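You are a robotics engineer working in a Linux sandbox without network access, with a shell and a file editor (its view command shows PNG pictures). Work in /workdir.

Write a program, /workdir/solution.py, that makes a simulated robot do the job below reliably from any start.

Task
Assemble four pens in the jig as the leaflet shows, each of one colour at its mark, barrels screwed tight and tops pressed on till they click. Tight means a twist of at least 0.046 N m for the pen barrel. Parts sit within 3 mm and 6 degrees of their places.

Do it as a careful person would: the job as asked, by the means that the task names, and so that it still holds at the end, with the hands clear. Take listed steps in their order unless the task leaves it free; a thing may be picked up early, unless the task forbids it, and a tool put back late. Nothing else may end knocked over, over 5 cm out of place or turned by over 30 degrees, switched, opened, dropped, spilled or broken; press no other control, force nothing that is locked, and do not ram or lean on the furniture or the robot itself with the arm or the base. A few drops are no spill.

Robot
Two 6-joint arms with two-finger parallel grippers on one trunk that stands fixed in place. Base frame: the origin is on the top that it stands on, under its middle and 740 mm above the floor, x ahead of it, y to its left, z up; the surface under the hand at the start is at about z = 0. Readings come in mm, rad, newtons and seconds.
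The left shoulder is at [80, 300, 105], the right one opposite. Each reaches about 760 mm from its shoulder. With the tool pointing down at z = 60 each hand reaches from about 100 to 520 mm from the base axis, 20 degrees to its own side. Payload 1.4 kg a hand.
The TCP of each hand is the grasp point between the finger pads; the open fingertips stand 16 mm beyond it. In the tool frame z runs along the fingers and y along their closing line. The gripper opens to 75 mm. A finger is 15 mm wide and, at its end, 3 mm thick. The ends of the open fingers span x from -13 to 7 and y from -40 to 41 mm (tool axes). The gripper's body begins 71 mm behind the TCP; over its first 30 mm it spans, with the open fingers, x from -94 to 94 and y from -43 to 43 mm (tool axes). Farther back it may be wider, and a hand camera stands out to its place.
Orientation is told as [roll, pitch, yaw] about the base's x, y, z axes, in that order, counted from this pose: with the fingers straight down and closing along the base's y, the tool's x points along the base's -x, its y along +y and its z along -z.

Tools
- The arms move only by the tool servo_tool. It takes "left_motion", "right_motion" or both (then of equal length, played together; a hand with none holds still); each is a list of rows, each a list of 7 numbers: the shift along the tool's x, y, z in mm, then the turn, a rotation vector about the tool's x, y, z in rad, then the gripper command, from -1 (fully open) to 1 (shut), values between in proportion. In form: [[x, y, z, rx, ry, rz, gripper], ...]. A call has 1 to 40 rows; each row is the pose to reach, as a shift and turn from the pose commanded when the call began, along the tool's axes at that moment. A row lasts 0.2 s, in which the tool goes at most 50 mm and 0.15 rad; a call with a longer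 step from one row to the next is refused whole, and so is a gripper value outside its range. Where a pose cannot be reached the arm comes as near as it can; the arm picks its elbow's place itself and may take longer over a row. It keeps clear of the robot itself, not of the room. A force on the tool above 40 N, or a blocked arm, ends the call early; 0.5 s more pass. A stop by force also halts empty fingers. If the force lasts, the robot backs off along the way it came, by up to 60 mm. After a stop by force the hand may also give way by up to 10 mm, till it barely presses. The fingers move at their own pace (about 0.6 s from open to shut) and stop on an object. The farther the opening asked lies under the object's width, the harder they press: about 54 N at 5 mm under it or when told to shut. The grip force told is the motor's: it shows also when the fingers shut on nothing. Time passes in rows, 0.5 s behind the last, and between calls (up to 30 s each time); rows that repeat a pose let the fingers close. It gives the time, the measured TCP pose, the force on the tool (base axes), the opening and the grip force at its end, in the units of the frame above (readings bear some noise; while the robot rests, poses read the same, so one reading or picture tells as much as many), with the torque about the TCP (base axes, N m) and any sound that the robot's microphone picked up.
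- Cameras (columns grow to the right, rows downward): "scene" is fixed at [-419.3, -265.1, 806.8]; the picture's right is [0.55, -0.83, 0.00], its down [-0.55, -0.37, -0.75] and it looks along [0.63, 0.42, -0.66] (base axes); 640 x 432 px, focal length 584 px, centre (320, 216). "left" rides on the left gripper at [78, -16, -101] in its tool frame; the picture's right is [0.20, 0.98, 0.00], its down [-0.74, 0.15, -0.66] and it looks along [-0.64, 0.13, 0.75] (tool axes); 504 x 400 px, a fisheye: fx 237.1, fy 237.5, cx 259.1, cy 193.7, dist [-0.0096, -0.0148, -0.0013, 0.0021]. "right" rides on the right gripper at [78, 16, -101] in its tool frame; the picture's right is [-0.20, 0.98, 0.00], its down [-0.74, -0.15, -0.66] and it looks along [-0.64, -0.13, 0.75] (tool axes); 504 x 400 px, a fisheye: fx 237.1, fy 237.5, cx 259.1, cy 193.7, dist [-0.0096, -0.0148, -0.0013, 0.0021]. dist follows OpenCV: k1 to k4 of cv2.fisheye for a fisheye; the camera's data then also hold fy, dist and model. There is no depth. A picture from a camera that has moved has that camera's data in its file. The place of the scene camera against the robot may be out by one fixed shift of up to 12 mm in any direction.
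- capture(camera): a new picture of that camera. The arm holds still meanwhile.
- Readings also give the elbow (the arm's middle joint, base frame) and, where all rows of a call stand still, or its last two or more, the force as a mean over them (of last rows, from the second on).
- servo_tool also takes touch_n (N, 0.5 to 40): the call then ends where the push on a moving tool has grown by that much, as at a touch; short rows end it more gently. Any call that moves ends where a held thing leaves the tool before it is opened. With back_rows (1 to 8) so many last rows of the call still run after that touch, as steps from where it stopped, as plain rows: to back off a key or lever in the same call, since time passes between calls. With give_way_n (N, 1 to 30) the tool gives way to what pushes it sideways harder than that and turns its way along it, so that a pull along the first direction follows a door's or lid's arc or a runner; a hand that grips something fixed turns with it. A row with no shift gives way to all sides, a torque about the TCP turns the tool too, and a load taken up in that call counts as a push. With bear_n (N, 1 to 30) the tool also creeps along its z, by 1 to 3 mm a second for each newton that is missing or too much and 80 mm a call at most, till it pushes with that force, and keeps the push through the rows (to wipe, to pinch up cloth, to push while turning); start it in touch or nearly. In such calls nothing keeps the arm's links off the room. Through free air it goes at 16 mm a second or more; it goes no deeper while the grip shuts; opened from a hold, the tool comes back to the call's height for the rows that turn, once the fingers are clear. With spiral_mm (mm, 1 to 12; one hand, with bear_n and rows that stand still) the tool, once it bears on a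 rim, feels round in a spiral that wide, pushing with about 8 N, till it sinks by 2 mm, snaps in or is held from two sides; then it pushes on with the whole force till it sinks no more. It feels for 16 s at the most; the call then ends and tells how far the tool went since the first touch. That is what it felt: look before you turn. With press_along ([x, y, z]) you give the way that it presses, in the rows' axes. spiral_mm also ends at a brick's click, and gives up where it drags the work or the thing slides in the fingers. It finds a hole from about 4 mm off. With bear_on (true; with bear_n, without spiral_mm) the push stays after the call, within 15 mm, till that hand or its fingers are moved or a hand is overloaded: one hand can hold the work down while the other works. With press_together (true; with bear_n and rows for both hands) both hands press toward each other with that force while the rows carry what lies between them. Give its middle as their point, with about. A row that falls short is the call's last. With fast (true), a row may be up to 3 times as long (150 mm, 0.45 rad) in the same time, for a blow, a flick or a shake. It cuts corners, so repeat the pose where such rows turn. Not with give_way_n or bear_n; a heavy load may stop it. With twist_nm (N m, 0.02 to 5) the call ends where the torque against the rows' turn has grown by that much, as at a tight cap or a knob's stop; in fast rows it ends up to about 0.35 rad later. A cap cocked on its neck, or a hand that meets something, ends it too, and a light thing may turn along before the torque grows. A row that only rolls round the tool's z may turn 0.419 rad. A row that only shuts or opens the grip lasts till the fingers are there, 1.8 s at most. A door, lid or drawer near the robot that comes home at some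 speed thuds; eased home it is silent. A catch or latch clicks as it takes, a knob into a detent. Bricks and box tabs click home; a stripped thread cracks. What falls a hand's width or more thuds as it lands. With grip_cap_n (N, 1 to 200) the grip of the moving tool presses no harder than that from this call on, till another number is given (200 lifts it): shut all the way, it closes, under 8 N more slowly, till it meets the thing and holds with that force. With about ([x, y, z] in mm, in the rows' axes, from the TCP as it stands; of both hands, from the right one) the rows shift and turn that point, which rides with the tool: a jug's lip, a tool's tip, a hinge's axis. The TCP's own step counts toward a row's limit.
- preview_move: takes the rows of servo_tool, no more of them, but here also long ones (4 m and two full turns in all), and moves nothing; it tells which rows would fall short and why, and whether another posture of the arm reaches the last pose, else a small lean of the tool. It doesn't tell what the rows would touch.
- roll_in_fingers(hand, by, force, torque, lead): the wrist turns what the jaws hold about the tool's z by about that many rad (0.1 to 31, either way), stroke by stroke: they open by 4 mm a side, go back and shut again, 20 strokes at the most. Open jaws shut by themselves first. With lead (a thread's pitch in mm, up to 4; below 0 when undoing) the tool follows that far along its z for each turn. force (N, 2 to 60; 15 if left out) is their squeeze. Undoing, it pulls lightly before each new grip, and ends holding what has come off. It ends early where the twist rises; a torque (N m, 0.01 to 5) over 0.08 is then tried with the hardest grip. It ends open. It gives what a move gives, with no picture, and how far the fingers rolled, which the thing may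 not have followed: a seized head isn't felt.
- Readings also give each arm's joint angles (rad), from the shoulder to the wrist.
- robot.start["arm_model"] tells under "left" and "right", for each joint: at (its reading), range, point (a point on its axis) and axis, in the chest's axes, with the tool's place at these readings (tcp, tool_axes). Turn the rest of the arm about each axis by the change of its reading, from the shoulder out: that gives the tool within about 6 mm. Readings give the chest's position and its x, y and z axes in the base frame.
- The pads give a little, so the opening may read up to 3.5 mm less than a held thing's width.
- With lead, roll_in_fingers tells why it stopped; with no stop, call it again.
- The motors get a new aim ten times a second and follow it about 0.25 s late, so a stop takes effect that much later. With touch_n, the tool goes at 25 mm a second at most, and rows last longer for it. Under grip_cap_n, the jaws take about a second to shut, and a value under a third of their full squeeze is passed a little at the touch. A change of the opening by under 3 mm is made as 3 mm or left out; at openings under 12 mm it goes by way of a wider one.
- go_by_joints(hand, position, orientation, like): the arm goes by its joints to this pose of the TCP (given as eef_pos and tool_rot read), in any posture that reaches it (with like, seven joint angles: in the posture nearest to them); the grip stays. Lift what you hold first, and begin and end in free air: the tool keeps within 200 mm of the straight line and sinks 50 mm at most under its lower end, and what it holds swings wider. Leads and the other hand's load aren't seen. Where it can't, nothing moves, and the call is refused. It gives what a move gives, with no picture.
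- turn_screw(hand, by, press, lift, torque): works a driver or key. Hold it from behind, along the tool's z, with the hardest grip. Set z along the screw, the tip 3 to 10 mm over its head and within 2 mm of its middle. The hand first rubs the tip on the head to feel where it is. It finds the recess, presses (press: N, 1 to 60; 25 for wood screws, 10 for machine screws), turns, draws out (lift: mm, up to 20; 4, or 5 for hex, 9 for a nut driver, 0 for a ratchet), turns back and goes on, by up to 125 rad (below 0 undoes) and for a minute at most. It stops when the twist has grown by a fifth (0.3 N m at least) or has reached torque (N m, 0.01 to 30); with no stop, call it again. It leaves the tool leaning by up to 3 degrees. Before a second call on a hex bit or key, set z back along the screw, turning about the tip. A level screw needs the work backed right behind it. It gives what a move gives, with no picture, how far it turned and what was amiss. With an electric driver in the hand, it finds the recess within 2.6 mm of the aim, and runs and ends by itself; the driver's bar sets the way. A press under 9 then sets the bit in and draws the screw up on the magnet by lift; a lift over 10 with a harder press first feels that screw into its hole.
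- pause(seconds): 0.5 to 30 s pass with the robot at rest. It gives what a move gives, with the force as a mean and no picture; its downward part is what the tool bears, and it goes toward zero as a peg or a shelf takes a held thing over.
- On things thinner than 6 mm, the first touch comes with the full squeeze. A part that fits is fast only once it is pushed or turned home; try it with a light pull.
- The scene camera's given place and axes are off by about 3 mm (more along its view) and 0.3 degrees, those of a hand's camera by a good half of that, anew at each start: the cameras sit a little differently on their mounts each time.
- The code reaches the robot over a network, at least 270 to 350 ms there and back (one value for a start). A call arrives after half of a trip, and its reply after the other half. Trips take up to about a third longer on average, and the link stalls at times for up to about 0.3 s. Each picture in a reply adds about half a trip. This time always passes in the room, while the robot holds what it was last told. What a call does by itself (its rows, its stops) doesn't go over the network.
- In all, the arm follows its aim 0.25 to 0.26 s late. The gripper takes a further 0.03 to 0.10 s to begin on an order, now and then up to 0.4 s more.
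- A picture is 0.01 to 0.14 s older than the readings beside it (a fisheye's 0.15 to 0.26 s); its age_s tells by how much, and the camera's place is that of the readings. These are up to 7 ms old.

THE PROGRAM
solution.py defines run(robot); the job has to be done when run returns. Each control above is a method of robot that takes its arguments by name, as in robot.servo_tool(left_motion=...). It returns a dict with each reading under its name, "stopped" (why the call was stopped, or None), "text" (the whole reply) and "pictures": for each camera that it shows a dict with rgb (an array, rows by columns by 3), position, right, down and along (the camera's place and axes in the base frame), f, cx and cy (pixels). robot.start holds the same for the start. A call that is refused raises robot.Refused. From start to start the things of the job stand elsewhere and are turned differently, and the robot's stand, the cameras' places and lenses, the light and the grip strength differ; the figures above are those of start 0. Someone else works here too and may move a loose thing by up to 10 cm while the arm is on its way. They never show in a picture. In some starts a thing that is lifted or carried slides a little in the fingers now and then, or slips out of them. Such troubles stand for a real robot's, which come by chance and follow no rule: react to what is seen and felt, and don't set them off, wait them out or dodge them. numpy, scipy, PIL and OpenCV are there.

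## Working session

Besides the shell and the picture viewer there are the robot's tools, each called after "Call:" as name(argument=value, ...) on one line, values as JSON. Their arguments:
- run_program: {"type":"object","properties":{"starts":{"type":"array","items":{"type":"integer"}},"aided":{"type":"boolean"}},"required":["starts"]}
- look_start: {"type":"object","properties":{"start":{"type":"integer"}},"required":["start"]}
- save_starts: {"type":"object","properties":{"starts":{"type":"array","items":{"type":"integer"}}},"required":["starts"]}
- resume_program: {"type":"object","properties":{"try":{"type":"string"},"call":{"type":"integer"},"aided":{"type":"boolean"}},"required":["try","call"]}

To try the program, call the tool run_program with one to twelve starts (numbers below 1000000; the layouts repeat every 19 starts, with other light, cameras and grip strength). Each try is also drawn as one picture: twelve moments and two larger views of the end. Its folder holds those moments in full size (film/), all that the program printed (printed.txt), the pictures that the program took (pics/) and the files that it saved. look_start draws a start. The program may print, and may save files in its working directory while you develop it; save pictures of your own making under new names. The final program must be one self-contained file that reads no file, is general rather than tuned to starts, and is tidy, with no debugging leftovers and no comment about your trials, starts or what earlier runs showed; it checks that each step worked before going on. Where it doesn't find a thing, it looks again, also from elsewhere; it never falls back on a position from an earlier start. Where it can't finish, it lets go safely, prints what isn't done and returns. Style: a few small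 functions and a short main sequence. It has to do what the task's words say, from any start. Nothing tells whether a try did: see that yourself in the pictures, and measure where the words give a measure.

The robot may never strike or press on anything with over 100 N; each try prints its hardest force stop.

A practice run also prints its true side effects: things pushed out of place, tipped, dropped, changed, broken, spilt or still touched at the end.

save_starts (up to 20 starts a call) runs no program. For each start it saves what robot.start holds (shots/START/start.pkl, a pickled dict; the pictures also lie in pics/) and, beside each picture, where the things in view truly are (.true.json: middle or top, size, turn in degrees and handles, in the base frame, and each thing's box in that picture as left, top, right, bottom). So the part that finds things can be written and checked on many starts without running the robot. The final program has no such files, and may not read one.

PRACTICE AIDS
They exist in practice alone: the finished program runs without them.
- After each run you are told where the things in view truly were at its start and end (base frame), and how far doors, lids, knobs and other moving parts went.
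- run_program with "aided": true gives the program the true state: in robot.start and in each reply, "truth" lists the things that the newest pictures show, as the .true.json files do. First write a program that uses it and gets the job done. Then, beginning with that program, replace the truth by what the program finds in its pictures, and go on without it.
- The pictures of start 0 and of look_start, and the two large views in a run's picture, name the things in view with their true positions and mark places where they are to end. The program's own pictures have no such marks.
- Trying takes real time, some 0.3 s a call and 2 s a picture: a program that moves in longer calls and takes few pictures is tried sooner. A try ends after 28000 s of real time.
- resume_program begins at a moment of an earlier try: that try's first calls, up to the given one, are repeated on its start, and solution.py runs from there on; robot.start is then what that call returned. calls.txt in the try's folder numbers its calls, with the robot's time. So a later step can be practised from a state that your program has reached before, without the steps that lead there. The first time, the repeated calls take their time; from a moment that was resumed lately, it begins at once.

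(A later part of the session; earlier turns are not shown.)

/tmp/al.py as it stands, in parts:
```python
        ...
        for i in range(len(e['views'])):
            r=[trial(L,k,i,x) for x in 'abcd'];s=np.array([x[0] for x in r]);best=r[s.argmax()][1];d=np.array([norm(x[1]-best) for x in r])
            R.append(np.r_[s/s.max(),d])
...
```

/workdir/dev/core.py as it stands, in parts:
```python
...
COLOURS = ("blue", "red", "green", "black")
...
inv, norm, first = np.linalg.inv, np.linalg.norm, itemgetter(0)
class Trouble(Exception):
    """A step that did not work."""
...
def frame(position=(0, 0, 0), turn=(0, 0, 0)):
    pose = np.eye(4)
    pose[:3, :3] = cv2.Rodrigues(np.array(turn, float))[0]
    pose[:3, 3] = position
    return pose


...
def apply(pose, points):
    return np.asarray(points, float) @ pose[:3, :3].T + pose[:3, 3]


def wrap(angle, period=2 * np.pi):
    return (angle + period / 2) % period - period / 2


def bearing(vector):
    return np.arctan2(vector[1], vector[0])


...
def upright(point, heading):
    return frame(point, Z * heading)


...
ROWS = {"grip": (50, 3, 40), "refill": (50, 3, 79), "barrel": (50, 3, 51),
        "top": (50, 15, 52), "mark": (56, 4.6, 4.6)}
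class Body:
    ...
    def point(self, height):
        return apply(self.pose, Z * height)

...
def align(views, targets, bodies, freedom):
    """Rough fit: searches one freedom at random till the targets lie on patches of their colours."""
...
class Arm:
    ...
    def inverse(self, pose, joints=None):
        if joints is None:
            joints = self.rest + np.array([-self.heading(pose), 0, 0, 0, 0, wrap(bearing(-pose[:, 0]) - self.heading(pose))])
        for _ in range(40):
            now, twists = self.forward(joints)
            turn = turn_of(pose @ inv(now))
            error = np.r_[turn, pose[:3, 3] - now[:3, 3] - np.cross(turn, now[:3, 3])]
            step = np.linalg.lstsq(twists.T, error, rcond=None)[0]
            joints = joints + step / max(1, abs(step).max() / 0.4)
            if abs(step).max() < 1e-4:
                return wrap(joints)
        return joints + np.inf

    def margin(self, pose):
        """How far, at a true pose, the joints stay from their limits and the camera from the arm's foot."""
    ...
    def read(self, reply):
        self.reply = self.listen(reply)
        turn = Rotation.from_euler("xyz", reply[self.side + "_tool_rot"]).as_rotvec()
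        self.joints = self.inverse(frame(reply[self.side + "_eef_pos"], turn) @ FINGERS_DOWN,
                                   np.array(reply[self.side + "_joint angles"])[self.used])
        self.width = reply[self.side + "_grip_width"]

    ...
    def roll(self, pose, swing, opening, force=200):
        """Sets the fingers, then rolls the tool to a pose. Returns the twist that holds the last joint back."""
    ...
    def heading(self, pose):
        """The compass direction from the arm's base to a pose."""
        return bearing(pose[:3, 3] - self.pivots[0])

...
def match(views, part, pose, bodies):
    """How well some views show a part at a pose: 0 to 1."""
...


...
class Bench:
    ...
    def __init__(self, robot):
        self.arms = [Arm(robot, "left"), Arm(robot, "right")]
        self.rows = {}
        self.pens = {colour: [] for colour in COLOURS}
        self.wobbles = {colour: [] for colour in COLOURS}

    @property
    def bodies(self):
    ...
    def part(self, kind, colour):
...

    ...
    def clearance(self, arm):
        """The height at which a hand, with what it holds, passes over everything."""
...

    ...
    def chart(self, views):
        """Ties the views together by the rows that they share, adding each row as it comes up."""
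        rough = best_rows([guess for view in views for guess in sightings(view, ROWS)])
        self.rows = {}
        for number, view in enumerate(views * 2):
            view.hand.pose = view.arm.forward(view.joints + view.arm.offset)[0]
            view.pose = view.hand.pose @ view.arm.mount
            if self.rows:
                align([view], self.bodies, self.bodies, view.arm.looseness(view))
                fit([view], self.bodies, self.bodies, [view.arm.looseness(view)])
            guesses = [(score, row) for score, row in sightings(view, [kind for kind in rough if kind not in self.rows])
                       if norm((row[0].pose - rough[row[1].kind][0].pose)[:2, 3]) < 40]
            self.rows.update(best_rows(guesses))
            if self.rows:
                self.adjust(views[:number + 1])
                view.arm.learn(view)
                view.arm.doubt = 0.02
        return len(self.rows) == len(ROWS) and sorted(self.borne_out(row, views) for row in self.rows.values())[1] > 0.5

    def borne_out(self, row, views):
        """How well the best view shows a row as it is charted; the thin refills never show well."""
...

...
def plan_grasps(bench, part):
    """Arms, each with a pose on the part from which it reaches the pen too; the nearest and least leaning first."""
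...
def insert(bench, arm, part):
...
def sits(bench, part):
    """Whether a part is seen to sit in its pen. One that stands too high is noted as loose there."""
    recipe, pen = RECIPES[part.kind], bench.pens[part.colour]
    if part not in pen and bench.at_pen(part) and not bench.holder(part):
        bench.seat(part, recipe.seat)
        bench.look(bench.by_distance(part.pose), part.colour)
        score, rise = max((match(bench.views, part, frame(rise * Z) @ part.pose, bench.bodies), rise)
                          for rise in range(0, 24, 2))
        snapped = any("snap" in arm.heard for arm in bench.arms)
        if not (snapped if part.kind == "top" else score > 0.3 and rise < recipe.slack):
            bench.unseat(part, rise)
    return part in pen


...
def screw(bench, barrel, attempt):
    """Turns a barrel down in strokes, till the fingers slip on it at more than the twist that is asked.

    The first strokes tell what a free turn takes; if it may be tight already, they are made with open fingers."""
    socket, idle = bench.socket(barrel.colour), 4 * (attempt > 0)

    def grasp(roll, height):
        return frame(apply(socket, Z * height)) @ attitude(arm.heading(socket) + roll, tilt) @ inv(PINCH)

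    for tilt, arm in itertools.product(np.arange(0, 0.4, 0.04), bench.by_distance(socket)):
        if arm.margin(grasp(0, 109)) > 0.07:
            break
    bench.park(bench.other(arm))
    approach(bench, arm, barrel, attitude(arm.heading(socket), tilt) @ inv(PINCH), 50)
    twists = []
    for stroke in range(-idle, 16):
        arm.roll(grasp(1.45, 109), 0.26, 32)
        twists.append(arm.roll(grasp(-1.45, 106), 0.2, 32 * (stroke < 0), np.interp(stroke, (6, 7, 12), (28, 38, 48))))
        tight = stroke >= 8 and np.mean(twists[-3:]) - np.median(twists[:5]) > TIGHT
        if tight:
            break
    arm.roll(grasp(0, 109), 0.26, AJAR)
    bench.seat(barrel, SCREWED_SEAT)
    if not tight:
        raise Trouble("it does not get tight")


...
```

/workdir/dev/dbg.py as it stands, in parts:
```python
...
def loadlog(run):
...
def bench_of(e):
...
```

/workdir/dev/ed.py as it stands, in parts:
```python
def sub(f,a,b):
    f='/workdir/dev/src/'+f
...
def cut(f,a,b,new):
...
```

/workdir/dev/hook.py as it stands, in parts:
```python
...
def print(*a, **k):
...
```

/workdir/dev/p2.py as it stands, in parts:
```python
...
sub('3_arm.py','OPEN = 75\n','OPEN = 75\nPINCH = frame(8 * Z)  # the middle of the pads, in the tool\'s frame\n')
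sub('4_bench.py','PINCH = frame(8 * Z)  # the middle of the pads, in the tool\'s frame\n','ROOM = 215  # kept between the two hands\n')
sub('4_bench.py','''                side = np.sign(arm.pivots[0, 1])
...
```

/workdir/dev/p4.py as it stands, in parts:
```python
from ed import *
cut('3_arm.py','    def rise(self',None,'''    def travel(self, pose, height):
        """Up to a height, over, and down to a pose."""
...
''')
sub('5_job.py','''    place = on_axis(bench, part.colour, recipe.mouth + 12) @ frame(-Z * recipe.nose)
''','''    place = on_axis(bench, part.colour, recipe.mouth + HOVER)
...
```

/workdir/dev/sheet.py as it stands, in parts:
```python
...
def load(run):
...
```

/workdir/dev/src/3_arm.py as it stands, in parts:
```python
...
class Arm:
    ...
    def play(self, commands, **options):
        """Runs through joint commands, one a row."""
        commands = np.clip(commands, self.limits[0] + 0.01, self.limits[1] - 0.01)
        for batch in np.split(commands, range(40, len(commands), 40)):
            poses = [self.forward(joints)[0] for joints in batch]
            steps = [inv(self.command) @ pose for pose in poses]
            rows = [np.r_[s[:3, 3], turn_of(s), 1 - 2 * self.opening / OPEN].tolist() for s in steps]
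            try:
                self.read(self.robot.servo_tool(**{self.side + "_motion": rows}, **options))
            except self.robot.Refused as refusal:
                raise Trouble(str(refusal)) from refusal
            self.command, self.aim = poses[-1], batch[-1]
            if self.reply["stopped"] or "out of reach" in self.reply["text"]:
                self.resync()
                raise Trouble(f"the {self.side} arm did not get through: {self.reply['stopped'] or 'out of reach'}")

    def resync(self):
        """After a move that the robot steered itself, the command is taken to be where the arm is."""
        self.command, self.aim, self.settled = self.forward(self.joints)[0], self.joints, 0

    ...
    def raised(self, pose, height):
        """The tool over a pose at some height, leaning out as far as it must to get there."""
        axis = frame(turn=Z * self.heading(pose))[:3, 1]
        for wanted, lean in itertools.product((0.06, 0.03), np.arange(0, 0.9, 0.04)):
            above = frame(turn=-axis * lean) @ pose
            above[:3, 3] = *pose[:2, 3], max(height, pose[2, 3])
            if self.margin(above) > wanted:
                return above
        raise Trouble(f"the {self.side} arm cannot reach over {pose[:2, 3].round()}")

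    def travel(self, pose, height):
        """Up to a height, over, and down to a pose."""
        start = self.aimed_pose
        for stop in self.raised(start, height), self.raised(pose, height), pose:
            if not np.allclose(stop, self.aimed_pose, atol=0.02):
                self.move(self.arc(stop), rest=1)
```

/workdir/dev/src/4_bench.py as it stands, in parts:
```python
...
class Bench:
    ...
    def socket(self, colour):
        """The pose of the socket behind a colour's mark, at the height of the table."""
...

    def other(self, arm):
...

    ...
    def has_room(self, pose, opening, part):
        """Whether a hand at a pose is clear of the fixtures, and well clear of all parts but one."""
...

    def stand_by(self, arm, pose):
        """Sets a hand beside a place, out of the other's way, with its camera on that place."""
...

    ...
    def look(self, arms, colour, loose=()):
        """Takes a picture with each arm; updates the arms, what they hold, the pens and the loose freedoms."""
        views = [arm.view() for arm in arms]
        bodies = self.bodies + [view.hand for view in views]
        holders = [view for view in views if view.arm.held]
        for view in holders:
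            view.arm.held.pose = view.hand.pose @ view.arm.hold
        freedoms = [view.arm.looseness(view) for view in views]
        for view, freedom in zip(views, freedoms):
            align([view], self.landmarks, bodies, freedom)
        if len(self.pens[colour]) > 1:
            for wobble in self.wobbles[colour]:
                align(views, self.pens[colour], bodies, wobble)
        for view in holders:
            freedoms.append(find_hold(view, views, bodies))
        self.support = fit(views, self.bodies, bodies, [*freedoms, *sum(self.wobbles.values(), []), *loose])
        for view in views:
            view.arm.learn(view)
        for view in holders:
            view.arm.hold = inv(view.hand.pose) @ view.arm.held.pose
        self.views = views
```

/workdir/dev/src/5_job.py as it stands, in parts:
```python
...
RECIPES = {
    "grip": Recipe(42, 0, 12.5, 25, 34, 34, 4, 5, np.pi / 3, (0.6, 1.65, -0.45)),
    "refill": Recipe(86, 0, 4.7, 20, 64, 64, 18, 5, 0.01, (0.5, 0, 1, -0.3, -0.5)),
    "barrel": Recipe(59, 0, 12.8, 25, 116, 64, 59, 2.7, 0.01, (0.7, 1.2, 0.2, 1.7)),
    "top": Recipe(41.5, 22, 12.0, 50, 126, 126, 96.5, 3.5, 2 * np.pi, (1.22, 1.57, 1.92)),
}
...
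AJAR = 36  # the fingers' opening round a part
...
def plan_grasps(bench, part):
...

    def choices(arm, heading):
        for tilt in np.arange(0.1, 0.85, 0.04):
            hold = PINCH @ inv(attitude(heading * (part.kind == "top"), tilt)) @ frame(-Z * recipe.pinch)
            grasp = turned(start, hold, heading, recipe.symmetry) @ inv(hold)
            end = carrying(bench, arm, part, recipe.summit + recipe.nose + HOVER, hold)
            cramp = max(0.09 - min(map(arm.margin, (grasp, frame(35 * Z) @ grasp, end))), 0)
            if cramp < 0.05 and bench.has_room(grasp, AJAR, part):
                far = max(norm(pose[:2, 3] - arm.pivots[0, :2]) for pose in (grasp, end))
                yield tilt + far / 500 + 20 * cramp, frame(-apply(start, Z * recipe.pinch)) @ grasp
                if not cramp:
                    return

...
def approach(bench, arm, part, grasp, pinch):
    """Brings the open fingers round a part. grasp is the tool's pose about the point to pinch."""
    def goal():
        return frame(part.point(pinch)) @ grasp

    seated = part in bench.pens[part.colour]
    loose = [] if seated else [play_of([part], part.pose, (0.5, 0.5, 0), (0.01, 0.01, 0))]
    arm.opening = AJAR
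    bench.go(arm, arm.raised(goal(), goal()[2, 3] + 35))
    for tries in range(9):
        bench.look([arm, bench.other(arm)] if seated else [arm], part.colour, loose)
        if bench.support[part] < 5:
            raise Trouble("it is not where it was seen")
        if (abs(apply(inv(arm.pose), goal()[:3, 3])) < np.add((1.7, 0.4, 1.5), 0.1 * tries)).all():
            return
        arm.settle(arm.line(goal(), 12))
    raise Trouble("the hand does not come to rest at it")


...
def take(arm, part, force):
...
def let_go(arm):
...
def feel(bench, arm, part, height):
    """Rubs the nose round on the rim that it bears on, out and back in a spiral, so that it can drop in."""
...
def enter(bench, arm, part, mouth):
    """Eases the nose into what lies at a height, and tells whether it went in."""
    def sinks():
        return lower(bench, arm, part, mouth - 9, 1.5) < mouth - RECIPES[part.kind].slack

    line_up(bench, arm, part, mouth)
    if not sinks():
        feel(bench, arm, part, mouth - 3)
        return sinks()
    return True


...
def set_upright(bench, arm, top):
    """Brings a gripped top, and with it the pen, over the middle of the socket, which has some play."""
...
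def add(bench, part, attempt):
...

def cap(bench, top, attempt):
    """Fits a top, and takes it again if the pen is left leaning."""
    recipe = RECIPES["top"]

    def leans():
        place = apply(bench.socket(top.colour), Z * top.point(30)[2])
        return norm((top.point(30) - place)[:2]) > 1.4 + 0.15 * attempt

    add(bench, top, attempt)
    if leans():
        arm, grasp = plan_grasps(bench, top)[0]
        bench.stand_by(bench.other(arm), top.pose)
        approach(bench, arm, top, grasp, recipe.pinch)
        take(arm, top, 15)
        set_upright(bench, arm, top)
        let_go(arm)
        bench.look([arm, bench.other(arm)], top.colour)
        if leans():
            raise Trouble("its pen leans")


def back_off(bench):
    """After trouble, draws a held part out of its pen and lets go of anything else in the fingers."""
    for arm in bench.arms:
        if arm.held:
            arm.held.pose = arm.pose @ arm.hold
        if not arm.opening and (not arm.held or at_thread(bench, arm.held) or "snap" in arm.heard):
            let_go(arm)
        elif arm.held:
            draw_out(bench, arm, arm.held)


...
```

```bash
cd /workdir/dev && sed -i "s/for x in 'abcd'/for x in 'abd'/; s/R\[:,4:\]/R[:,3:]/" /tmp/al.py && (nohup python3 /tmp/al.py 1 020_start60 020_start63 020_start66 020_start67 019_start22 019_start27 > /tmp/al1.txt 2>&1 &) ; (nohup python3 /tmp/al.py 1 019_start25 019_start29 019_start31 019_start41 019_start44 019_start51 > /tmp/al2.txt 2>&1 &) ; sleep 5; cat ed.py build.py dry.py; grep -n -B8 -A3 "cannot reach over" ../runs/020_start67/trace.txt | cut -c1-200
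```

```text
def sub(f,a,b):
    f='/workdir/dev/src/'+f
    s=open(f).read();assert s.count(a)==1,(f,a,s.count(a));open(f,'w').write(s.replace(a,b))
def cut(f,a,b,new):
    f='/workdir/dev/src/'+f
    s=open(f).read();i=s.index(a);j=s.index(b,i) if b else len(s);open(f,'w').write(s[:i]+new+s[j:])
import sys,glob
src=''.join(open(f).read() for f in sorted(glob.glob('/workdir/dev/src/*.py')))
open('/workdir/dev/core.py','w').write(src)
extra=''.join('\n\n'+open('/workdir/dev/'+f).read() for f in sys.argv[1:])
open('/workdir/solution.py','w').write(src.rstrip('\n')+'\n'+extra)
"""Kinematic dry run: row limits, reach, rough clearances."""
import sys,pickle,collections
import core
from core import *
np.set_printoptions(suppress=True,linewidth=200,precision=1)
S=pickle.load(open('/workdir/shots/0/start.pkl','rb'))
class Dry:
    Refused=RuntimeError
    def __init__(s):
        s.start=S;s.r={k:v for k,v in S.items() if k!='pictures'};s.t=0;s.n=0;s.pics=0;s.near={}
    def servo_tool(s,**kw):
        side='left' if 'left_motion' in kw else 'right';rows=np.array(kw[side+'_motion']);arm=s.b.arms[side=='right'];k=3 if kw.get('fast') else 1
        assert len(rows)<=40
        prev=np.eye(4);q=arm.joints
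        for r in rows:
            p=frame(r[:3],r[3:6]);d=inv(prev)@p;prev=p
            assert norm(d[:3,3])<=50*k and norm(turn_of(d))<=0.15*k,(norm(d[:3,3]),norm(turn_of(d)))
            P=arm.command@p;q=arm.inverse(P,q)
            m=min((q-arm.limits[0]).min(),(arm.limits[1]-q).min())
            s.note('limit',m*1000,side)
            s.note('hands',norm((P-s.b.other(arm).pose)[:3,3]),side)
            if not getattr(s,'pressing',0): s.clear(arm,P)
        if getattr(s,'pressing',0): P=arm.pose;q=arm.joints
        s.t+=len(rows)*.2+.8;s.n+=1
        J=np.zeros(7);J[arm.used]=q
        part=s.part
        s.r.update({side+'_eef_pos':P[:3,3],side+'_tool_rot':Rotation.from_matrix((P@inv(FINGERS_DOWN))[:3,:3]).as_euler('xyz'),side+'_joint angles':J,
            side+'_gripper_force':10,side+'_grip_width':arm.opening or RECIPES[part.kind].width,'stopped':None,'text':'heard: snap'})
        return dict(s.r)
    def note(s,k,v,w):
        if v<s.near.get(k,(1e9,))[0]: s.near[k]=(round(float(v),1),w,str(s.part))
    def clear(s,arm,P):
        pts=[np.vstack([so.points,(so.points[:,None]+so.points[None]).reshape(-1,3)/2]) for so in hand_shape(arm.opening or 12)]
        pts=apply(P,np.vstack(pts+[[[78,0,-101],[94,20,-90],[94,-20,-90]]]))
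        s.note('reachx',1000-(pts[:,0]-0.3*pts[:,2]).max()+s.dx,arm.side)
        if arm.held: pts=np.vstack([pts,apply(P@arm.hold,[[0,0,0],[0,0,20]])]) if min(norm((P@arm.hold)[:2,3]-x) for x in (s.src,s.b.socket(arm.held.colour)[:2,3]))>12 else pts
        for b in s.b.landmarks:
            if b is s.part or b.kind=='mark' or (b.colour==getattr(s.part,'colour',0) and b in s.b.pens[b.colour]): continue
            if norm((b.pose-P)[:2,3])>220: continue
            L=apply(inv(b.pose),pts)
            for so in b.solids: s.note('gap '+b.kind+(str(len(b.solids)>1) if b.kind=='fixture' else ''),(L@so.planes[:,:3].T+so.planes[:,3]).max(1).min(),(arm.side,str(P[:3,3]),str(b.pose[:3,3]),bool(arm.held)))
def survey(b):
    R.b=b;R.part=None
    for x,y,z,h in VIEWPOINTS:
        for arm in b.arms: b.go(arm,frame((x,y*arm.outward,z))@attitude(h*arm.outward,0.2))
    R.t=0
    rng=np.random.default_rng(seed)
    for kind,x,y,a in (('grip',280,205,0),('refill',280,265,0),('barrel',280,-160,0),('top',280,-230,0),('mark',201.2,20,-np.pi/2)):
        b.rows[kind]=make_row(kind,frame((x+dx+11,y+dy,0),Z*a),list(COLOURS) if kind=='mark' else list(rng.permutation(COLOURS)))
    for g in b.rows['grip'][1:]: g.pose=g.pose@frame(turn=Z*rng.uniform(0,1.05))
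def look(b,arms,*a,**k):
    R.pics+=len(arms);b.support=collections.defaultdict(lambda:50);b.views=[]
    for arm in arms:
        if arm.held: arm.held.pose=arm.pose@arm.hold
    return True
Bench.survey=survey;Bench.look=look
core.match=lambda v,part,pose,b:1-norm((pose-part.pose)[:3,3])/100
_r=Arm.roll
def roll(a,pose,swing,opening,force=200): _r(a,pose,swing,opening,force);return 0.2*(force>=38)
Arm.roll=roll
_s=core.add
def st(b,top,n):
    _s(b,top,n)
    if top.kind=='top' and top.colour in ('blue','black'):
        for p in b.pens[top.colour]: p.pose=frame((2,0,0))@p.pose
core.add=st
_lg=core.let_go
def lg(arm):
    if arm.held: arm.held.pose=arm.pose@arm.hold
    else:
        d=(arm.pose@arm.hold-R.part.pose)[:3,3];assert abs(d[2])<.3,d
        for p in R.b.pens[R.part.colour]: p.pose=frame(d)@p.pose
    _lg(arm)
core.let_go=lg
def wrapf(name,f):
    g=getattr(core,name)
    def h(*a,**k): f(*a,**k);return g(*a,**k)
    setattr(core,name,h)
def setp(b,p,*a): R.part=p;R.src=p.pose[:2,3].copy()
wrapf('pick',setp);wrapf('screw',setp)
_p=Arm.press
def press(a,*x): R.pressing=1;_p(a,*x);R.pressing=0
Arm.press=press
_l=core.lower
def lower(b,arm,part,h,*a,**k): return _l(b,arm,part,max(h,RECIPES[part.kind].seat+RECIPES[part.kind].nose),*a,**k)
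core.lower=lower
_g=core.plan_grasps
def pg(b,p):
    A=_g(b,p);r=A[0];R.plans.append(f"{r[0].side[0]}{np.degrees(np.arccos(-r[1][2,2])):.0f}/{np.degrees(bearing(-r[1][:3,0])):.0f}");return A
core.plan_grasps=pg
L=((0,0),(50,-50),(-50,0),(50,100),(50,0),(0,50),(-50,50),(-50,-50),(0,100),(0,-100),(50,-100),(0,-50))
for seed in map(int,sys.argv[1:]):
    dx,dy=L[seed%12];R=Dry();R.dx=dx;R.plans=[]
    try: core.run(R)
    except Exception as e:
        import traceback;traceback.print_exc()
    print((dx,dy),'time',round(R.t),'calls',R.n,'pics',R.pics,' '.join(R.plans));print('   ',R.near,flush=True)
363-    roll 0 (np.float64(28.0),) -0.074 [-0.63  0.17  1.03] [ 5. -2. -3.  4.  4.  7.] 12.7 24.7
364-    roll 32 () -0.143 [ 0.29  0.61 -0.33] [  3.  -1.   3.  -3.   3. -14.] 31.9 0.0
365-    roll 0 (np.float64(38.0),) -0.04 [-0.92  0.3   0.95] [ 7. -2. -3.  4.  6.  4.] 12.7 32.3
366-    roll 32 () -0.145 [ 0.9  -0.01 -0.53] [  0.  -0.   3.  -2.   5. -14.] 31.6 0.1
367-    roll 0 (np.float64(40.0),) -0.013 [-0.71  0.09  0.77] [ 6. -4.  0.  0.  7.  1.] 12.4 39.4
368-    roll 36 () -0.137 [-0.25  0.18  1.29] [  7.  -7.   2.  -3.   6. -14.] 35.4 0.1
369-PICK blue top call 506 robot 1523.2 real 1355
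370-  plan [('right', 21, 109), ('left', 28, -70), ('left', 28, -90), ('left', 30, -110), ('right', 37, 89)]
371:blue top: the right arm cannot reach over [ 165. -235.]
372-  truth scene [('pen top', [155.0, -232.0, 42.0], -90.0, 0), ('pen top', [255.0, -232.0, 42.0], -90.0, 0), ('pen top', [205.0, -232.0, 42.0], -90.0, 0), ('pen top', [305.0, -232.0, 42.0], -90.0, 0
373-  truth left [('pen top', [155.0, -232.0, 42.0], -90.0, 0), ('pen top', [255.0, -232.0, 42.0], -90.0, 0), ('pen top', [205.0, -232.0, 42.0], -90.0, 0), ('pen top', [305.0, -232.0, 42.0], -90.0, 0)
374-  truth right [('pen top', [155.0, -232.0, 42.0], -90.0, 0), ('pen top', [255.0, -232.0, 42.0], -90.0, 0), ('pen top', [205.0, -232.0, 42.0], -90.0, 0), ('pen top', [305.0, -232.0, 42.0], -90.0, 0
```

```bash
cd /workdir/dev && cat > /tmp/s2.py <<'E'
import sys; sys.path.insert(0,'/workdir/dev')
from dbg import *
L=loadlog('020_start67')['log']
k=[i for i,e in enumerate(L) if e['tag'].startswith('trouble')][0]
b=bench_of(L[k]);top=b.part('top','blue')
for arm,g in plan_grasps(b,top):
    pose=frame(top.point(41.5))@g
    print(arm.side,pose[:3,3],arm.margin(pose),b.clearance(arm))
    for h in (pose[2,3]+35,b.clearance(arm),b.clearance(arm)+40):
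        axis = frame(turn=Z * arm.heading(pose))[:3, 1];o=[]
        for lean in np.arange(0,.9,.08):
            above = frame(turn=-axis * lean) @ pose;above[:3, 3] = *pose[:2, 3], h;o.append(arm.margin(above))
        print('  ',round(h),np.array(o),arm.inverse(above))
print(arm.limits)
E
python3 /tmp/s2.py
```

```text
right [ 165.26 -234.57   63.93] 0.24923857416127038 164.05907282918736
   99 [ 0.11  0.13  0.15  0.17  0.18  0.18  0.16  0.11 -0.16 -0.68 -0.82 -0.56] [-1.48 -0.79  2.76  2.07  1.03  2.43]
   164 [-0.12 -0.09 -0.06 -0.03 -0.01  0.    0.   -0.03 -0.16 -0.68 -0.82 -0.82] [-1.48 -0.8   2.51  2.34  1.03  2.43]
   204 [-0.26 -0.22 -0.19 -0.15 -0.12 -0.1  -0.1  -0.13 -0.24 -0.68 -0.82 -0.96] [-1.48 -0.77  2.34  2.47  1.03  2.43]
left [ 162.94 -228.17   63.52] 0.3130963479324562 164.05907282918736
   99 [0.13 0.36 0.54 0.69 0.83 0.95 1.06 1.16 1.1  1.02 0.95 0.81] [ 1.39  0.38  2.13 -0.74  1.66  0.14]
   164 [-1.   -0.13  0.2   0.41  0.58  0.73  0.86  0.98  1.09  1.17  1.08  1.01] [ 1.39  0.24  2.01 -0.49  1.66  0.14]
   204 [-1.   -1.   -0.27  0.15  0.37  0.55  0.7   0.83  0.95  1.06  1.16  1.11] [ 1.39  0.19  1.91 -0.33  1.66  0.14]
left [ 164.25 -227.94   63.52] 0.3068060173470475 164.05907282918736
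   99 [0.12 0.35 0.53 0.69 0.82 0.94 1.06 1.16 1.11 1.02 0.95 0.81] [ 1.35  0.38  2.13 -0.74  1.46 -0.18]
   164 [-1.   -0.14  0.19  0.41  0.58  0.73  0.86  0.98  1.08  1.17  1.09  1.01] [ 1.35  0.24  2.01 -0.48  1.46 -0.18]
   204 [-1.   -1.   -0.31  0.14  0.37  0.54  0.7   0.83  0.95  1.06  1.16  1.11] [ 1.35  0.19  1.91 -0.32  1.46 -0.18]
left [ 165.66 -227.92   63.36] 0.28615891630761703 164.05907282918736
   98 [0.1  0.33 0.52 0.67 0.81 0.93 1.04 1.14 1.12 1.04 0.96 0.84] [ 1.31  0.39  2.12 -0.71  1.24 -0.5 ]
   164 [-1.   -0.19  0.17  0.39  0.56  0.71  0.84  0.96  1.07  1.17  1.1   1.02] [ 1.31  0.25  2.   -0.45  1.24 -0.5 ]
   204 [-1.   -1.   -1.    0.11  0.35  0.53  0.68  0.82  0.94  1.05  1.14  1.12] [ 1.31  0.2   1.9  -0.3   1.24 -0.5 ]
right [ 164.23 -236.68   62.82] 0.0630109171121121 164.05907282918736
   98 [ 0.08  0.06  0.03 -0.01 -0.11 -0.35 -0.62 -0.89 -1.03 -0.82 -0.66 -0.53] [-1.4  -0.32  2.82  1.89  0.97  2.58]
   164 [-0.15 -0.16 -0.19 -0.24 -0.31 -0.4  -0.62 -0.89 -1.03 -0.82 -0.77 -0.77] [-1.4  -0.51  2.62  2.29  0.97  2.58]
   204 [-0.29 -0.29 -0.32 -0.36 -0.43 -0.53 -0.65 -0.89 -1.03 -0.91 -0.94 -0.96] [-1.4  -0.55  2.48  2.47  0.97  2.58]
[[-2.58 -1.54  0.03 -1.54  0.03 -2.06]
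 [ 3.02  2.06  3.05  1.54  3.11  2.06]]
```

```bash
cd /workdir/dev && cp -r src src_020 && cat > /tmp/e.py <<'E'
import sys; sys.path.insert(0,'/workdir/dev')
from ed import *
cut('3_arm.py','        for wanted, lean in itertools.product((0.06, 0.03)','    def travel(self',
'''        choices = []
        for lean in np.arange(0, 0.9, 0.04):
            above = frame(turn=-axis * lean) @ pose
            above[:3, 3] = *pose[:2, 3], max(height, pose[2, 3])
            choices.append((self.margin(above), above))
            if choices[-1][0] > 0.06:
                break
        return max(choices, key=first)[1]

''')
sub('3_arm.py','''            except self.robot.Refused as refusal:
''','''            except self.robot.Refused as refusal:
                self.resync()
''')
sub('3_arm.py','"""After a move that the robot steered itself, the command is taken to be where the arm is."""','"""After a move that did not go as told, the command is taken to be where the arm is."""')
sub('4_bench.py','''            align([view], self.landmarks, bodies, freedom)
''','''            align([view], [body for body in self.landmarks if body.kind != "fixture"], bodies, freedom)
''')
sub('5_job.py','''            if cramp < 0.05 and bench.has_room(grasp, AJAR, part):
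''','''            if cramp < 0.05 and bench.has_room(grasp, AJAR, part) and gets_away(arm, grasp):
''')
sub('5_job.py','''    def choices(arm, heading):
''','''    def gets_away(arm, grasp):
        return arm.margin(arm.raised(grasp, bench.clearance(arm) + recipe.pinch - 10)) > 0.03

    def choices(arm, heading):
''')
sub('5_job.py','''    for tries in range(9):
        bench.look([arm, bench.other''','''    for tries in range(11):
        bench.look([arm, bench.other''')
sub('5_job.py','np.add((1.7, 0.4, 1.5), 0.1 * tries)','np.add((1.7, 0.35, 1.5), 0.01 * tries ** 2)')
sub('5_job.py','feel(bench, arm, part, mouth - 3)','feel(bench, arm, part, mouth - 6)')
cut('5_job.py','def cap(bench','def back_off','''def cap(bench, top, attempt):
    """Fits a top; as the push leaves the pen leaning, takes it again lightly and sets it upright."""
    add(bench, top, attempt)
    plans = plan_grasps(bench, top)
    arm, grasp = plans[attempt // 2 % len(plans)]
    bench.stand_by(bench.other(arm), top.pose)
    approach(bench, arm, top, grasp, RECIPES["top"].pinch)
    take(arm, top, 15)
    set_upright(bench, arm, top)
    let_go(arm)
    bench.look([arm, bench.other(arm)], top.colour)
    place = apply(bench.socket(top.colour), Z * top.point(30)[2])
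    if norm((top.point(30) - place)[:2]) > 1.4 + 0.15 * attempt:
        raise Trouble("its pen leans")


''')
E
python3 /tmp/e.py && python3 build.py && time python3 dry.py 0 1 2 3 4 5 2>&1 | cut -c1-900
```

```text
Still running in the background as job /tmp/bash_jobs.1000/239e9c94fe91 (pid 7220).
```

```bash
cat /tmp/bash_jobs.1000/239e9c94fe91/stdout /tmp/bash_jobs.1000/239e9c94fe91/stderr; cat /tmp/al1.txt /tmp/al2.txt; ps aux | grep python | head
```

```text
All four pens are assembled.
(0, 0) time 1476 calls 437 pics 176 l6/-60 l6/-27 l6/-11 l6/-64 l15/-57 l10/-29 l6/-29 l6/-29 r24/40 r17/40 r13/40 r13/40 r22/70 l10/-70 r15/70 l10/-70 r13/70 r13/70 r10/70 r10/70
    {'limit': (51.7, 'left', 'black grip'), 'hands': (226.1, 'right', 'blue refill'), 'reachx': (576.2, 'left', 'None'), 'gap fixtureTrue': (-6.8, ('left', '[238.4 -62.3  42.7]', '[212.2  20.    0. ]', True), 'black grip'), 'gap grip': (8.6, ('left', '[218.  204.1  56.4]', '[266. 205.   3.]', False), 'green grip'), 'gap refill': (6.5, ('left', '[311.9 206.3  44.8]', '[316. 265.   3.]', False), 'red grip'), 'gap barrel': (9.0, ('left', '[239.5 100.4 117.5]', '[241.  48.  59.]', False), 'blue barrel'), 'gap fixtureFalse': (-4.9, ('right', '[ 312.5 -232.3   56.2]', '[ 291. -230.    0.]', False), 'black top'), 'gap top': (15.0, ('right', '[241.1  -8.5 182. ]', '[241.   -8.   96.5]', False), 'black top')}
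All four pens are assembled.
(50, -50) time 1449 calls 432 pics 176 l15/-15 l6/-58 l6/-27 l6/-35 l24/-29 l15/-29 l13/-29 l8/-29 r19/40 r15/40 r13/40 r13/40 r19/70 l13/-70 r15/70 r15/70 r13/70 r13/70 r10/70 r10/70
    {'limit': (46.8, 'right', 'red barrel'), 'hands': (224.8, 'left', 'black refill'), 'reachx': (585.4, 'right', 'green barrel'), 'gap fixtureTrue': (-6.5, ('left', '[288.5  -0.6  43.4]', '[262.2 -30.    0. ]', True), 'red grip'), 'gap grip': (12.1, ('left', '[362.7 157.2  43.7]', '[316. 155.   3.]', False), 'green grip'), 'gap refill': (9.4, ('left', '[313.4 157.9  52.4]', '[316. 215.   3.]', False), 'red grip'), 'gap barrel': (9.2, ('left', '[290.8  51.  116.5]', '[291.  -2.  59.]', False), 'blue barrel'), 'gap fixtureFalse': (-4.7, ('right', '[ 312.4 -281.7   56.3]', '[ 341. -280.    0.]', False), 'black top'), 'gap top': (13.7, ('right', '[ 412.1 -282.5   54.4]', '[ 366. -280.   15.]', False), 'blue top')}
All four pens are assembled.
(-50, 0) time 1501 calls 438 pics 176 l6/-109 l6/-57 l6/-20 l6/-43 l13/-29 l8/-29 l6/-29 l6/17 l17/-40 r15/40 r13/40 r10/40 r19/90 l10/-70 r15/70 l10/-70 r10/70 r10/70 r10/70 r10/70
    {'limit': (48.7, 'left', 'blue refill'), 'hands': (225.6, 'right', 'blue refill'), 'reachx': (526.2, 'left', 'None'), 'gap fixtureTrue': (-6.4, ('left', '[188.7 -61.9  43.2]', '[162.2  20.    0. ]', True), 'black grip'), 'gap grip': (11.8, ('left', '[213.1 207.1  49.8]', '[266. 205.   3.]', False), 'green grip'), 'gap refill': (6.6, ('left', '[311.9 206.5  44.8]', '[316. 265.   3.]', False), 'red grip'), 'gap barrel': (9.4, ('left', '[188.6 100.9 117.6]', '[191.  48.  59.]', False), 'blue barrel'), 'gap fixtureFalse': (-4.5, ('right', '[ 312.2 -232.7   56. ]', '[ 241. -230.    0.]', False), 'red top'), 'gap top': (15.3, ('right', '[ 312.2 -232.7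   56. ]', '[ 266. -230.   15.]', False), 'red top')}
All four pens are assembled.
(50, 100) time 1499 calls 440 pics 176 l6/-50 l6/-16 l6/-53 l6/-36 l10/-29 l6/-29 l6/-29 l6/-29 l15/-40 l10/-40 r26/40 l15/-40 l22/-70 l13/-70 l15/-70 l10/-70 r24/70 l10/-70 r17/70 l13/-70
    {'limit': (47.9, 'left', 'red refill'), 'hands': (221.8, 'left', 'blue top'), 'reachx': (567.4, 'left', 'blue grip'), 'gap fixtureTrue': (-5.7, ('left', '[288.6  37.4  44.2]', '[262.2 120.    0. ]', True), 'black grip'), 'gap grip': (9.1, ('left', '[269.4 305.   56.2]', '[316. 305.   3.]', False), 'black grip'), 'gap refill': (6.0, ('left', '[311.7 305.2  45.1]', '[316. 365.   3.]', False), 'green grip'), 'gap barrel': (9.2, ('left', '[289.9 144.8 116.6]', '[291.  92.  59.]', False), 'red barrel'), 'gap fixtureFalse': (-4.7, ('right', '[ 412.6 -133.4   53.8]', '[ 341. -130.    0.]', False), 'black top'), 'gap top': (13.9, ('left', '[ 311.5 -130.5   60.1]', '[ 266. -130.   15.]', False), 'blue top')}
All four pens are assembled.
(50, 0) time 1458 calls 433 pics 176 l6/-8 l6/-31 l6/-6 l6/-27 l17/-29 l13/-29 l8/-29 l6/-29 r26/40 r19/40 r15/40 r13/40 r26/70 l10/-70 r17/70 l13/-70 r15/70 r15/70 r13/70 r13/70
    {'limit': (46.7, 'right', 'black barrel'), 'hands': (223.4, 'right', 'blue top'), 'reachx': (568.2, 'left', 'green grip'), 'gap fixtureTrue': (-6.6, ('left', '[288.4  -6.6  43.3]', '[262.2  20.    0. ]', True), 'green grip'), 'gap grip': (14.1, ('left', '[288.4  -6.6  43.3]', '[291. -64.   4.]', True), 'green grip'), 'gap refill': (8.3, ('left', '[261.9 206.5  45.5]', '[266. 265.   3.]', False), 'black grip'), 'gap barrel': (7.9, ('right', '[295.1  -2.  117.6]', '[291.  48.  56.]', False), 'green barrel'), 'gap fixtureFalse': (-4.8, ('right', '[ 412.6 -232.2   54.5]', '[ 341. -230.    0.]', False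), 'black top'), 'gap top': (12.6, ('right', '[ 311.6 -233.8   55.3]', '[ 266. -230.   15.]', False), 'blue top')}
All four pens are assembled.
(0, 50) time 1509 calls 442 pics 176 l6/-57 l6/-60 l6/-57 l6/-21 l10/-29 l8/-29 l6/-29 l6/-29 l17/-40 l13/-40 r17/40 r13/40 l26/-70 l10/-70 r22/70 l10/-70 r15/70 l10/-70 r13/70 r13/70
    {'limit': (46.8, 'right', 'black barrel'), 'hands': (222.8, 'left', 'blue barrel'), 'reachx': (568.1, 'left', 'blue grip'), 'gap fixtureTrue': (-6.0, ('left', '[238.6 -12.2  43.9]', '[212.2  70.    0. ]', True), 'black grip'), 'gap grip': (12.5, ('left', '[218.9 254.8  57.3]', '[266. 255.   3.]', False), 'black grip'), 'gap refill': (7.1, ('left', '[361.9 255.8  44.2]', '[366. 315.   3.]', False), 'blue grip'), 'gap barrel': (9.2, ('left', '[239.4  94.5 117.5]', '[241.  42.  59.]', False), 'red barrel'), 'gap top': (13.1, ('left', '[ 260.6 -179.6   59.5]', '[ 216. -180.   15.]', False), 'blue top'), 'gap fixtureFalse': (-4.9, ('right', '[ 362.4 -183.    55. ]', '[ 291. -180.    0.]', False), 'green top')}

real	17m47.352s
user	8m0.296s
sys	0m0.756s
020_start60 51 pick blue barrel right [161. 209. 209.] [5. 0. 0.] [7.3 1.2 1.2]
020_start66 55 pick blue barrel right [177. 209. 209.] [4.2 0.  0. ] [7.2 0.3 0.3]
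019_start29 45 pick blue barrel right [166. 204. 204.] [4.8 0.  0. ] [7.4 0.6 0.6]
019_start29 46 pick blue barrel right [182. 191. 191.] [3.5 0.  0. ] [1.6 3.  3. ]
019_start31 49 pick blue barrel right [173. 196. 196.] [2.6 0.  0. ] [5.2 2.1 2.1]
019_start31 50 pick blue barrel right [173. 186. 186.] [2.3 0.  0. ] [2.9 2.4 2.4]
019_start41 47 pick blue barrel right [170. 209. 209.] [4.3 0.  0. ] [7.2 1.  1. ]
agent     7409  0.0  0.0   4320  2648 ?        S    17:17   0:00 grep python
```

```bash
cd /workdir/dev && cat > /tmp/by.py <<'E'
import sys; sys.path.insert(0,'/workdir/dev')
from dbg import *
for d in sorted(sum((glob.glob(f'/workdir/runs/{r}_*') for r in sys.argv[1:]),[])):
    L=pickle.load(open(d+'/log.pkl','rb'))['log'];seq={}
    for e in L:
        if not e['tag'].endswith('top'): continue
        for v in e['views']:
            for t in v['truth'] or []:
                if t['name'] in('pen barrel','pen grip') :
                    s=seq.setdefault((t['name'][4:],round((t['centre'][1]-L[-1]['bodies'][0][3][1,3]*0)/14)),[])
                    if not s or s[-1]!=t['yaw']: s.append(t['yaw'])
    print(d[-13:],{k:[int(x) for x in v] for k,v in seq.items() if len(v)>1},flush=True)
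E
timeout 500 python3 /tmp/by.py 020 | cut -c1-420
```

```text
s/020_start25 {('grip', 15): [-87, -88], ('grip', 11): [-86, -89, -90], ('grip', 7): [-88, -89, -90], ('barrel', 15): [-111, -113], ('barrel', 11): [-87, -89, -91], ('barrel', 7): [-93, -94, -95], ('barrel', 3): [-84, -83]}
s/020_start27 {}
s/020_start28 {('grip', 7): [-87, -90], ('grip', 3): [-27, -29, -30], ('grip', -5): [-88, -89], ('barrel', 7): [-61, -64], ('barrel', 3): [-63, -66], ('barrel', -1): [-63, -64], ('barrel', -5): [-73, -74, -75], ('barrel', 4): [-65, -66]}
s/020_start45 {}
s/020_start60 {('grip', 7): [-91, -89], ('grip', 3): [-27, -28], ('grip', -1): [-91, -90], ('grip', -5): [-27, -28, -30, -29], ('barrel', 7): [-48, -47], ('barrel', 3): [-56, -57], ('barrel', -1): [-65, -64], ('barrel', -5): [-68, -58, -59, -60], ('barrel', 0): [-65, -64], ('barrel', -4): [-58, -60]}
s/020_start62 {('grip', 4): [-89, -90], ('grip', 0): [-89, -90], ('grip', -8): [-91, -90], ('barrel', 4): [-72, -73, -74], ('barrel', 0): [-76, -77, -78, -77], ('barrel', -4): [-105, -106], ('barrel', -8): [-127, -126]}
s/020_start63 {('grip', 15): [-34, -32], ('grip', 11): [-89, -90], ('grip', 7): [-86, -89, -90], ('grip', 3): [-92, -91, -90], ('barrel', 15): [-80, -78], ('barrel', 11): [-86, -87], ('barrel', 7): [-91, -94, -95], ('barrel', 3): [-77, -76, -75]}
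s/020_start66 {('grip', 7): [-88, -89, -90], ('grip', 3): [-29, -30], ('grip', -1): [-93, -92], ('barrel', 7): [-61, -63], ('barrel', 3): [-55, -56], ('barrel', -1): [-73, -72], ('barrel', 8): [-62, -63]}
s/020_start67 {('grip', 7): [-94, -90], ('grip', -1): [-89, -90], ('grip', -5): [-30, -34, -33], ('barrel', 7): [-63, -62, -59], ('barrel', -1): [-74, -76], ('barrel', 0): [-75, -76]}
s/020_start69 {('grip', 7): [-86, -89, -90], ('grip', 3): [-89, -90], ('barrel', 7): [-64, -69], ('barrel', 8): [-67, -69, -68], ('barrel', 0): [-80, -79]}
s/020_start70 {('grip', 11): [-86, -88], ('grip', 7): [-33, -32, -31], ('grip', -1): [-88, -89], ('barrel', 11): [-87, -88], ('barrel', 7): [-104, -103, -102], ('barrel', -1): [-69, -70]}
s/020_start71 {}
```

```bash
cd /workdir/dev && cat > /tmp/e.py <<'E'
import sys; sys.path.insert(0,'/workdir/dev')
from ed import *
sub('5_job.py','''        score, rise = max((match(bench.views, part, frame(rise * Z) @ part.pose, bench.bodies), rise)
                          for rise in range(0, 24, 2))
''','''        score, rise = max((match(bench.views, part, frame(up * Z) @ part.pose, bench.bodies), up)
                          for up in range(0, 24, 2))
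''')
sub('5_job.py','''        twists.append(arm.roll(grasp(-1.45, 106), 0.2, 32 * (stroke < 0), np.interp(stroke, (6, 7, 12), (28, 38, 48))))
''','''        squeeze = np.interp(stroke, (6, 7, 12), (28, 38, 48))
        twists.append(arm.roll(grasp(-1.45, 106), 0.2, 32 * (stroke < 0), squeeze))
''')
sub('3_arm.py','''            joints = self.rest + np.array([-self.heading(pose), 0, 0, 0, 0, wrap(bearing(-pose[:, 0]) - self.heading(pose))])
''','''            heading = self.heading(pose)
            joints = self.rest + np.array([-heading, 0, 0, 0, 0, wrap(bearing(-pose[:, 0]) - heading)])
''')
sub('4_bench.py','''        return len(self.rows) == len(ROWS) and sorted(self.borne_out(row, views) for row in self.rows.values())[1] > 0.5
''','''        scores = sorted(self.borne_out(row, views) for row in self.rows.values())
        return len(scores) == len(ROWS) and scores[1] > 0.5
''')
sub('4_bench.py','''        self.wobbles = {colour: [] for colour in COLOURS}
''','''        self.wobbles = {colour: [] for colour in COLOURS}
        self.views, self.support = [], {}
''')
E
python3 /tmp/e.py; python3 build.py; awk 'length>120{print FILENAME": "FNR": "length}' src/*.py; python3 - <<'E'
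import ast,re,collections
s=open('/workdir/dev/core.py').read();t=ast.parse(s)
names=[n.name for n in ast.walk(t) if isinstance(n,(ast.FunctionDef,ast.ClassDef))]
names+=[x.id for n in t.body if isinstance(n,ast.Assign) for tg in n.targets for x in ast.walk(tg) if isinstance(x,ast.Name)]
names+=[a.asname or a.name for n in t.body if isinstance(n,(ast.Import,ast.ImportFrom)) for a in n.names]
used=collections.Counter([n.id for n in ast.walk(t) if isinstance(n,ast.Name) and isinstance(n.ctx,ast.Load)]+[n.attr for n in ast.walk(t) if isinstance(n,ast.Attribute) and isinstance(n.ctx,ast.Load)])
print([n for n in names if not used[n]])
print({n.attr for n in ast.walk(t) if isinstance(n,ast.Attribute) and isinstance(n.ctx,ast.Store) and not used[n.attr]})
for f in ast.walk(t):
    if isinstance(f,ast.FunctionDef):
        st={n.id for n in ast.walk(f) if isinstance(n,ast.Name) and isinstance(n.ctx,ast.Store)}|{a.arg for a in f.args.args}
        ld={n.id for n in ast.walk(f) if isinstance(n,ast.Name) and isinstance(n.ctx,ast.Load)}
        if st-ld-{'_','self'}: print(f.name,st-ld)
E
cat /tmp/al1.txt /tmp/al2.txt
```

```text
['run', '__init__', '__init__', '__str__', '__init__', '__init__', '__init__', '__init__']
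set()
020_start60 51 pick blue barrel right [161. 209. 209.] [5. 0. 0.] [7.3 1.2 1.2]
020_start66 55 pick blue barrel right [177. 209. 209.] [4.2 0.  0. ] [7.2 0.3 0.3]
020_start67 45 pick blue barrel right [173. 196. 196.] [4.4 0.  0. ] [7.2 0.6 0.6]
020_start67 46 pick blue barrel right [187. 195. 195.] [2.5 0.  0. ] [2. 3. 3.]
019_start29 45 pick blue barrel right [166. 204. 204.] [4.8 0.  0. ] [7.4 0.6 0.6]
019_start29 46 pick blue barrel right [182. 191. 191.] [3.5 0.  0. ] [1.6 3.  3. ]
019_start31 49 pick blue barrel right [173. 196. 196.] [2.6 0.  0. ] [5.2 2.1 2.1]
019_start31 50 pick blue barrel right [173. 186. 186.] [2.3 0.  0. ] [2.9 2.4 2.4]
019_start41 47 pick blue barrel right [170. 209. 209.] [4.3 0.  0. ] [7.2 1.  1. ]
```

```bash
cd /workdir/dev && python3 build.py hook.py && python3 -c "import ast;ast.parse(open('/workdir/solution.py').read())"
```

```text
(no output)
```

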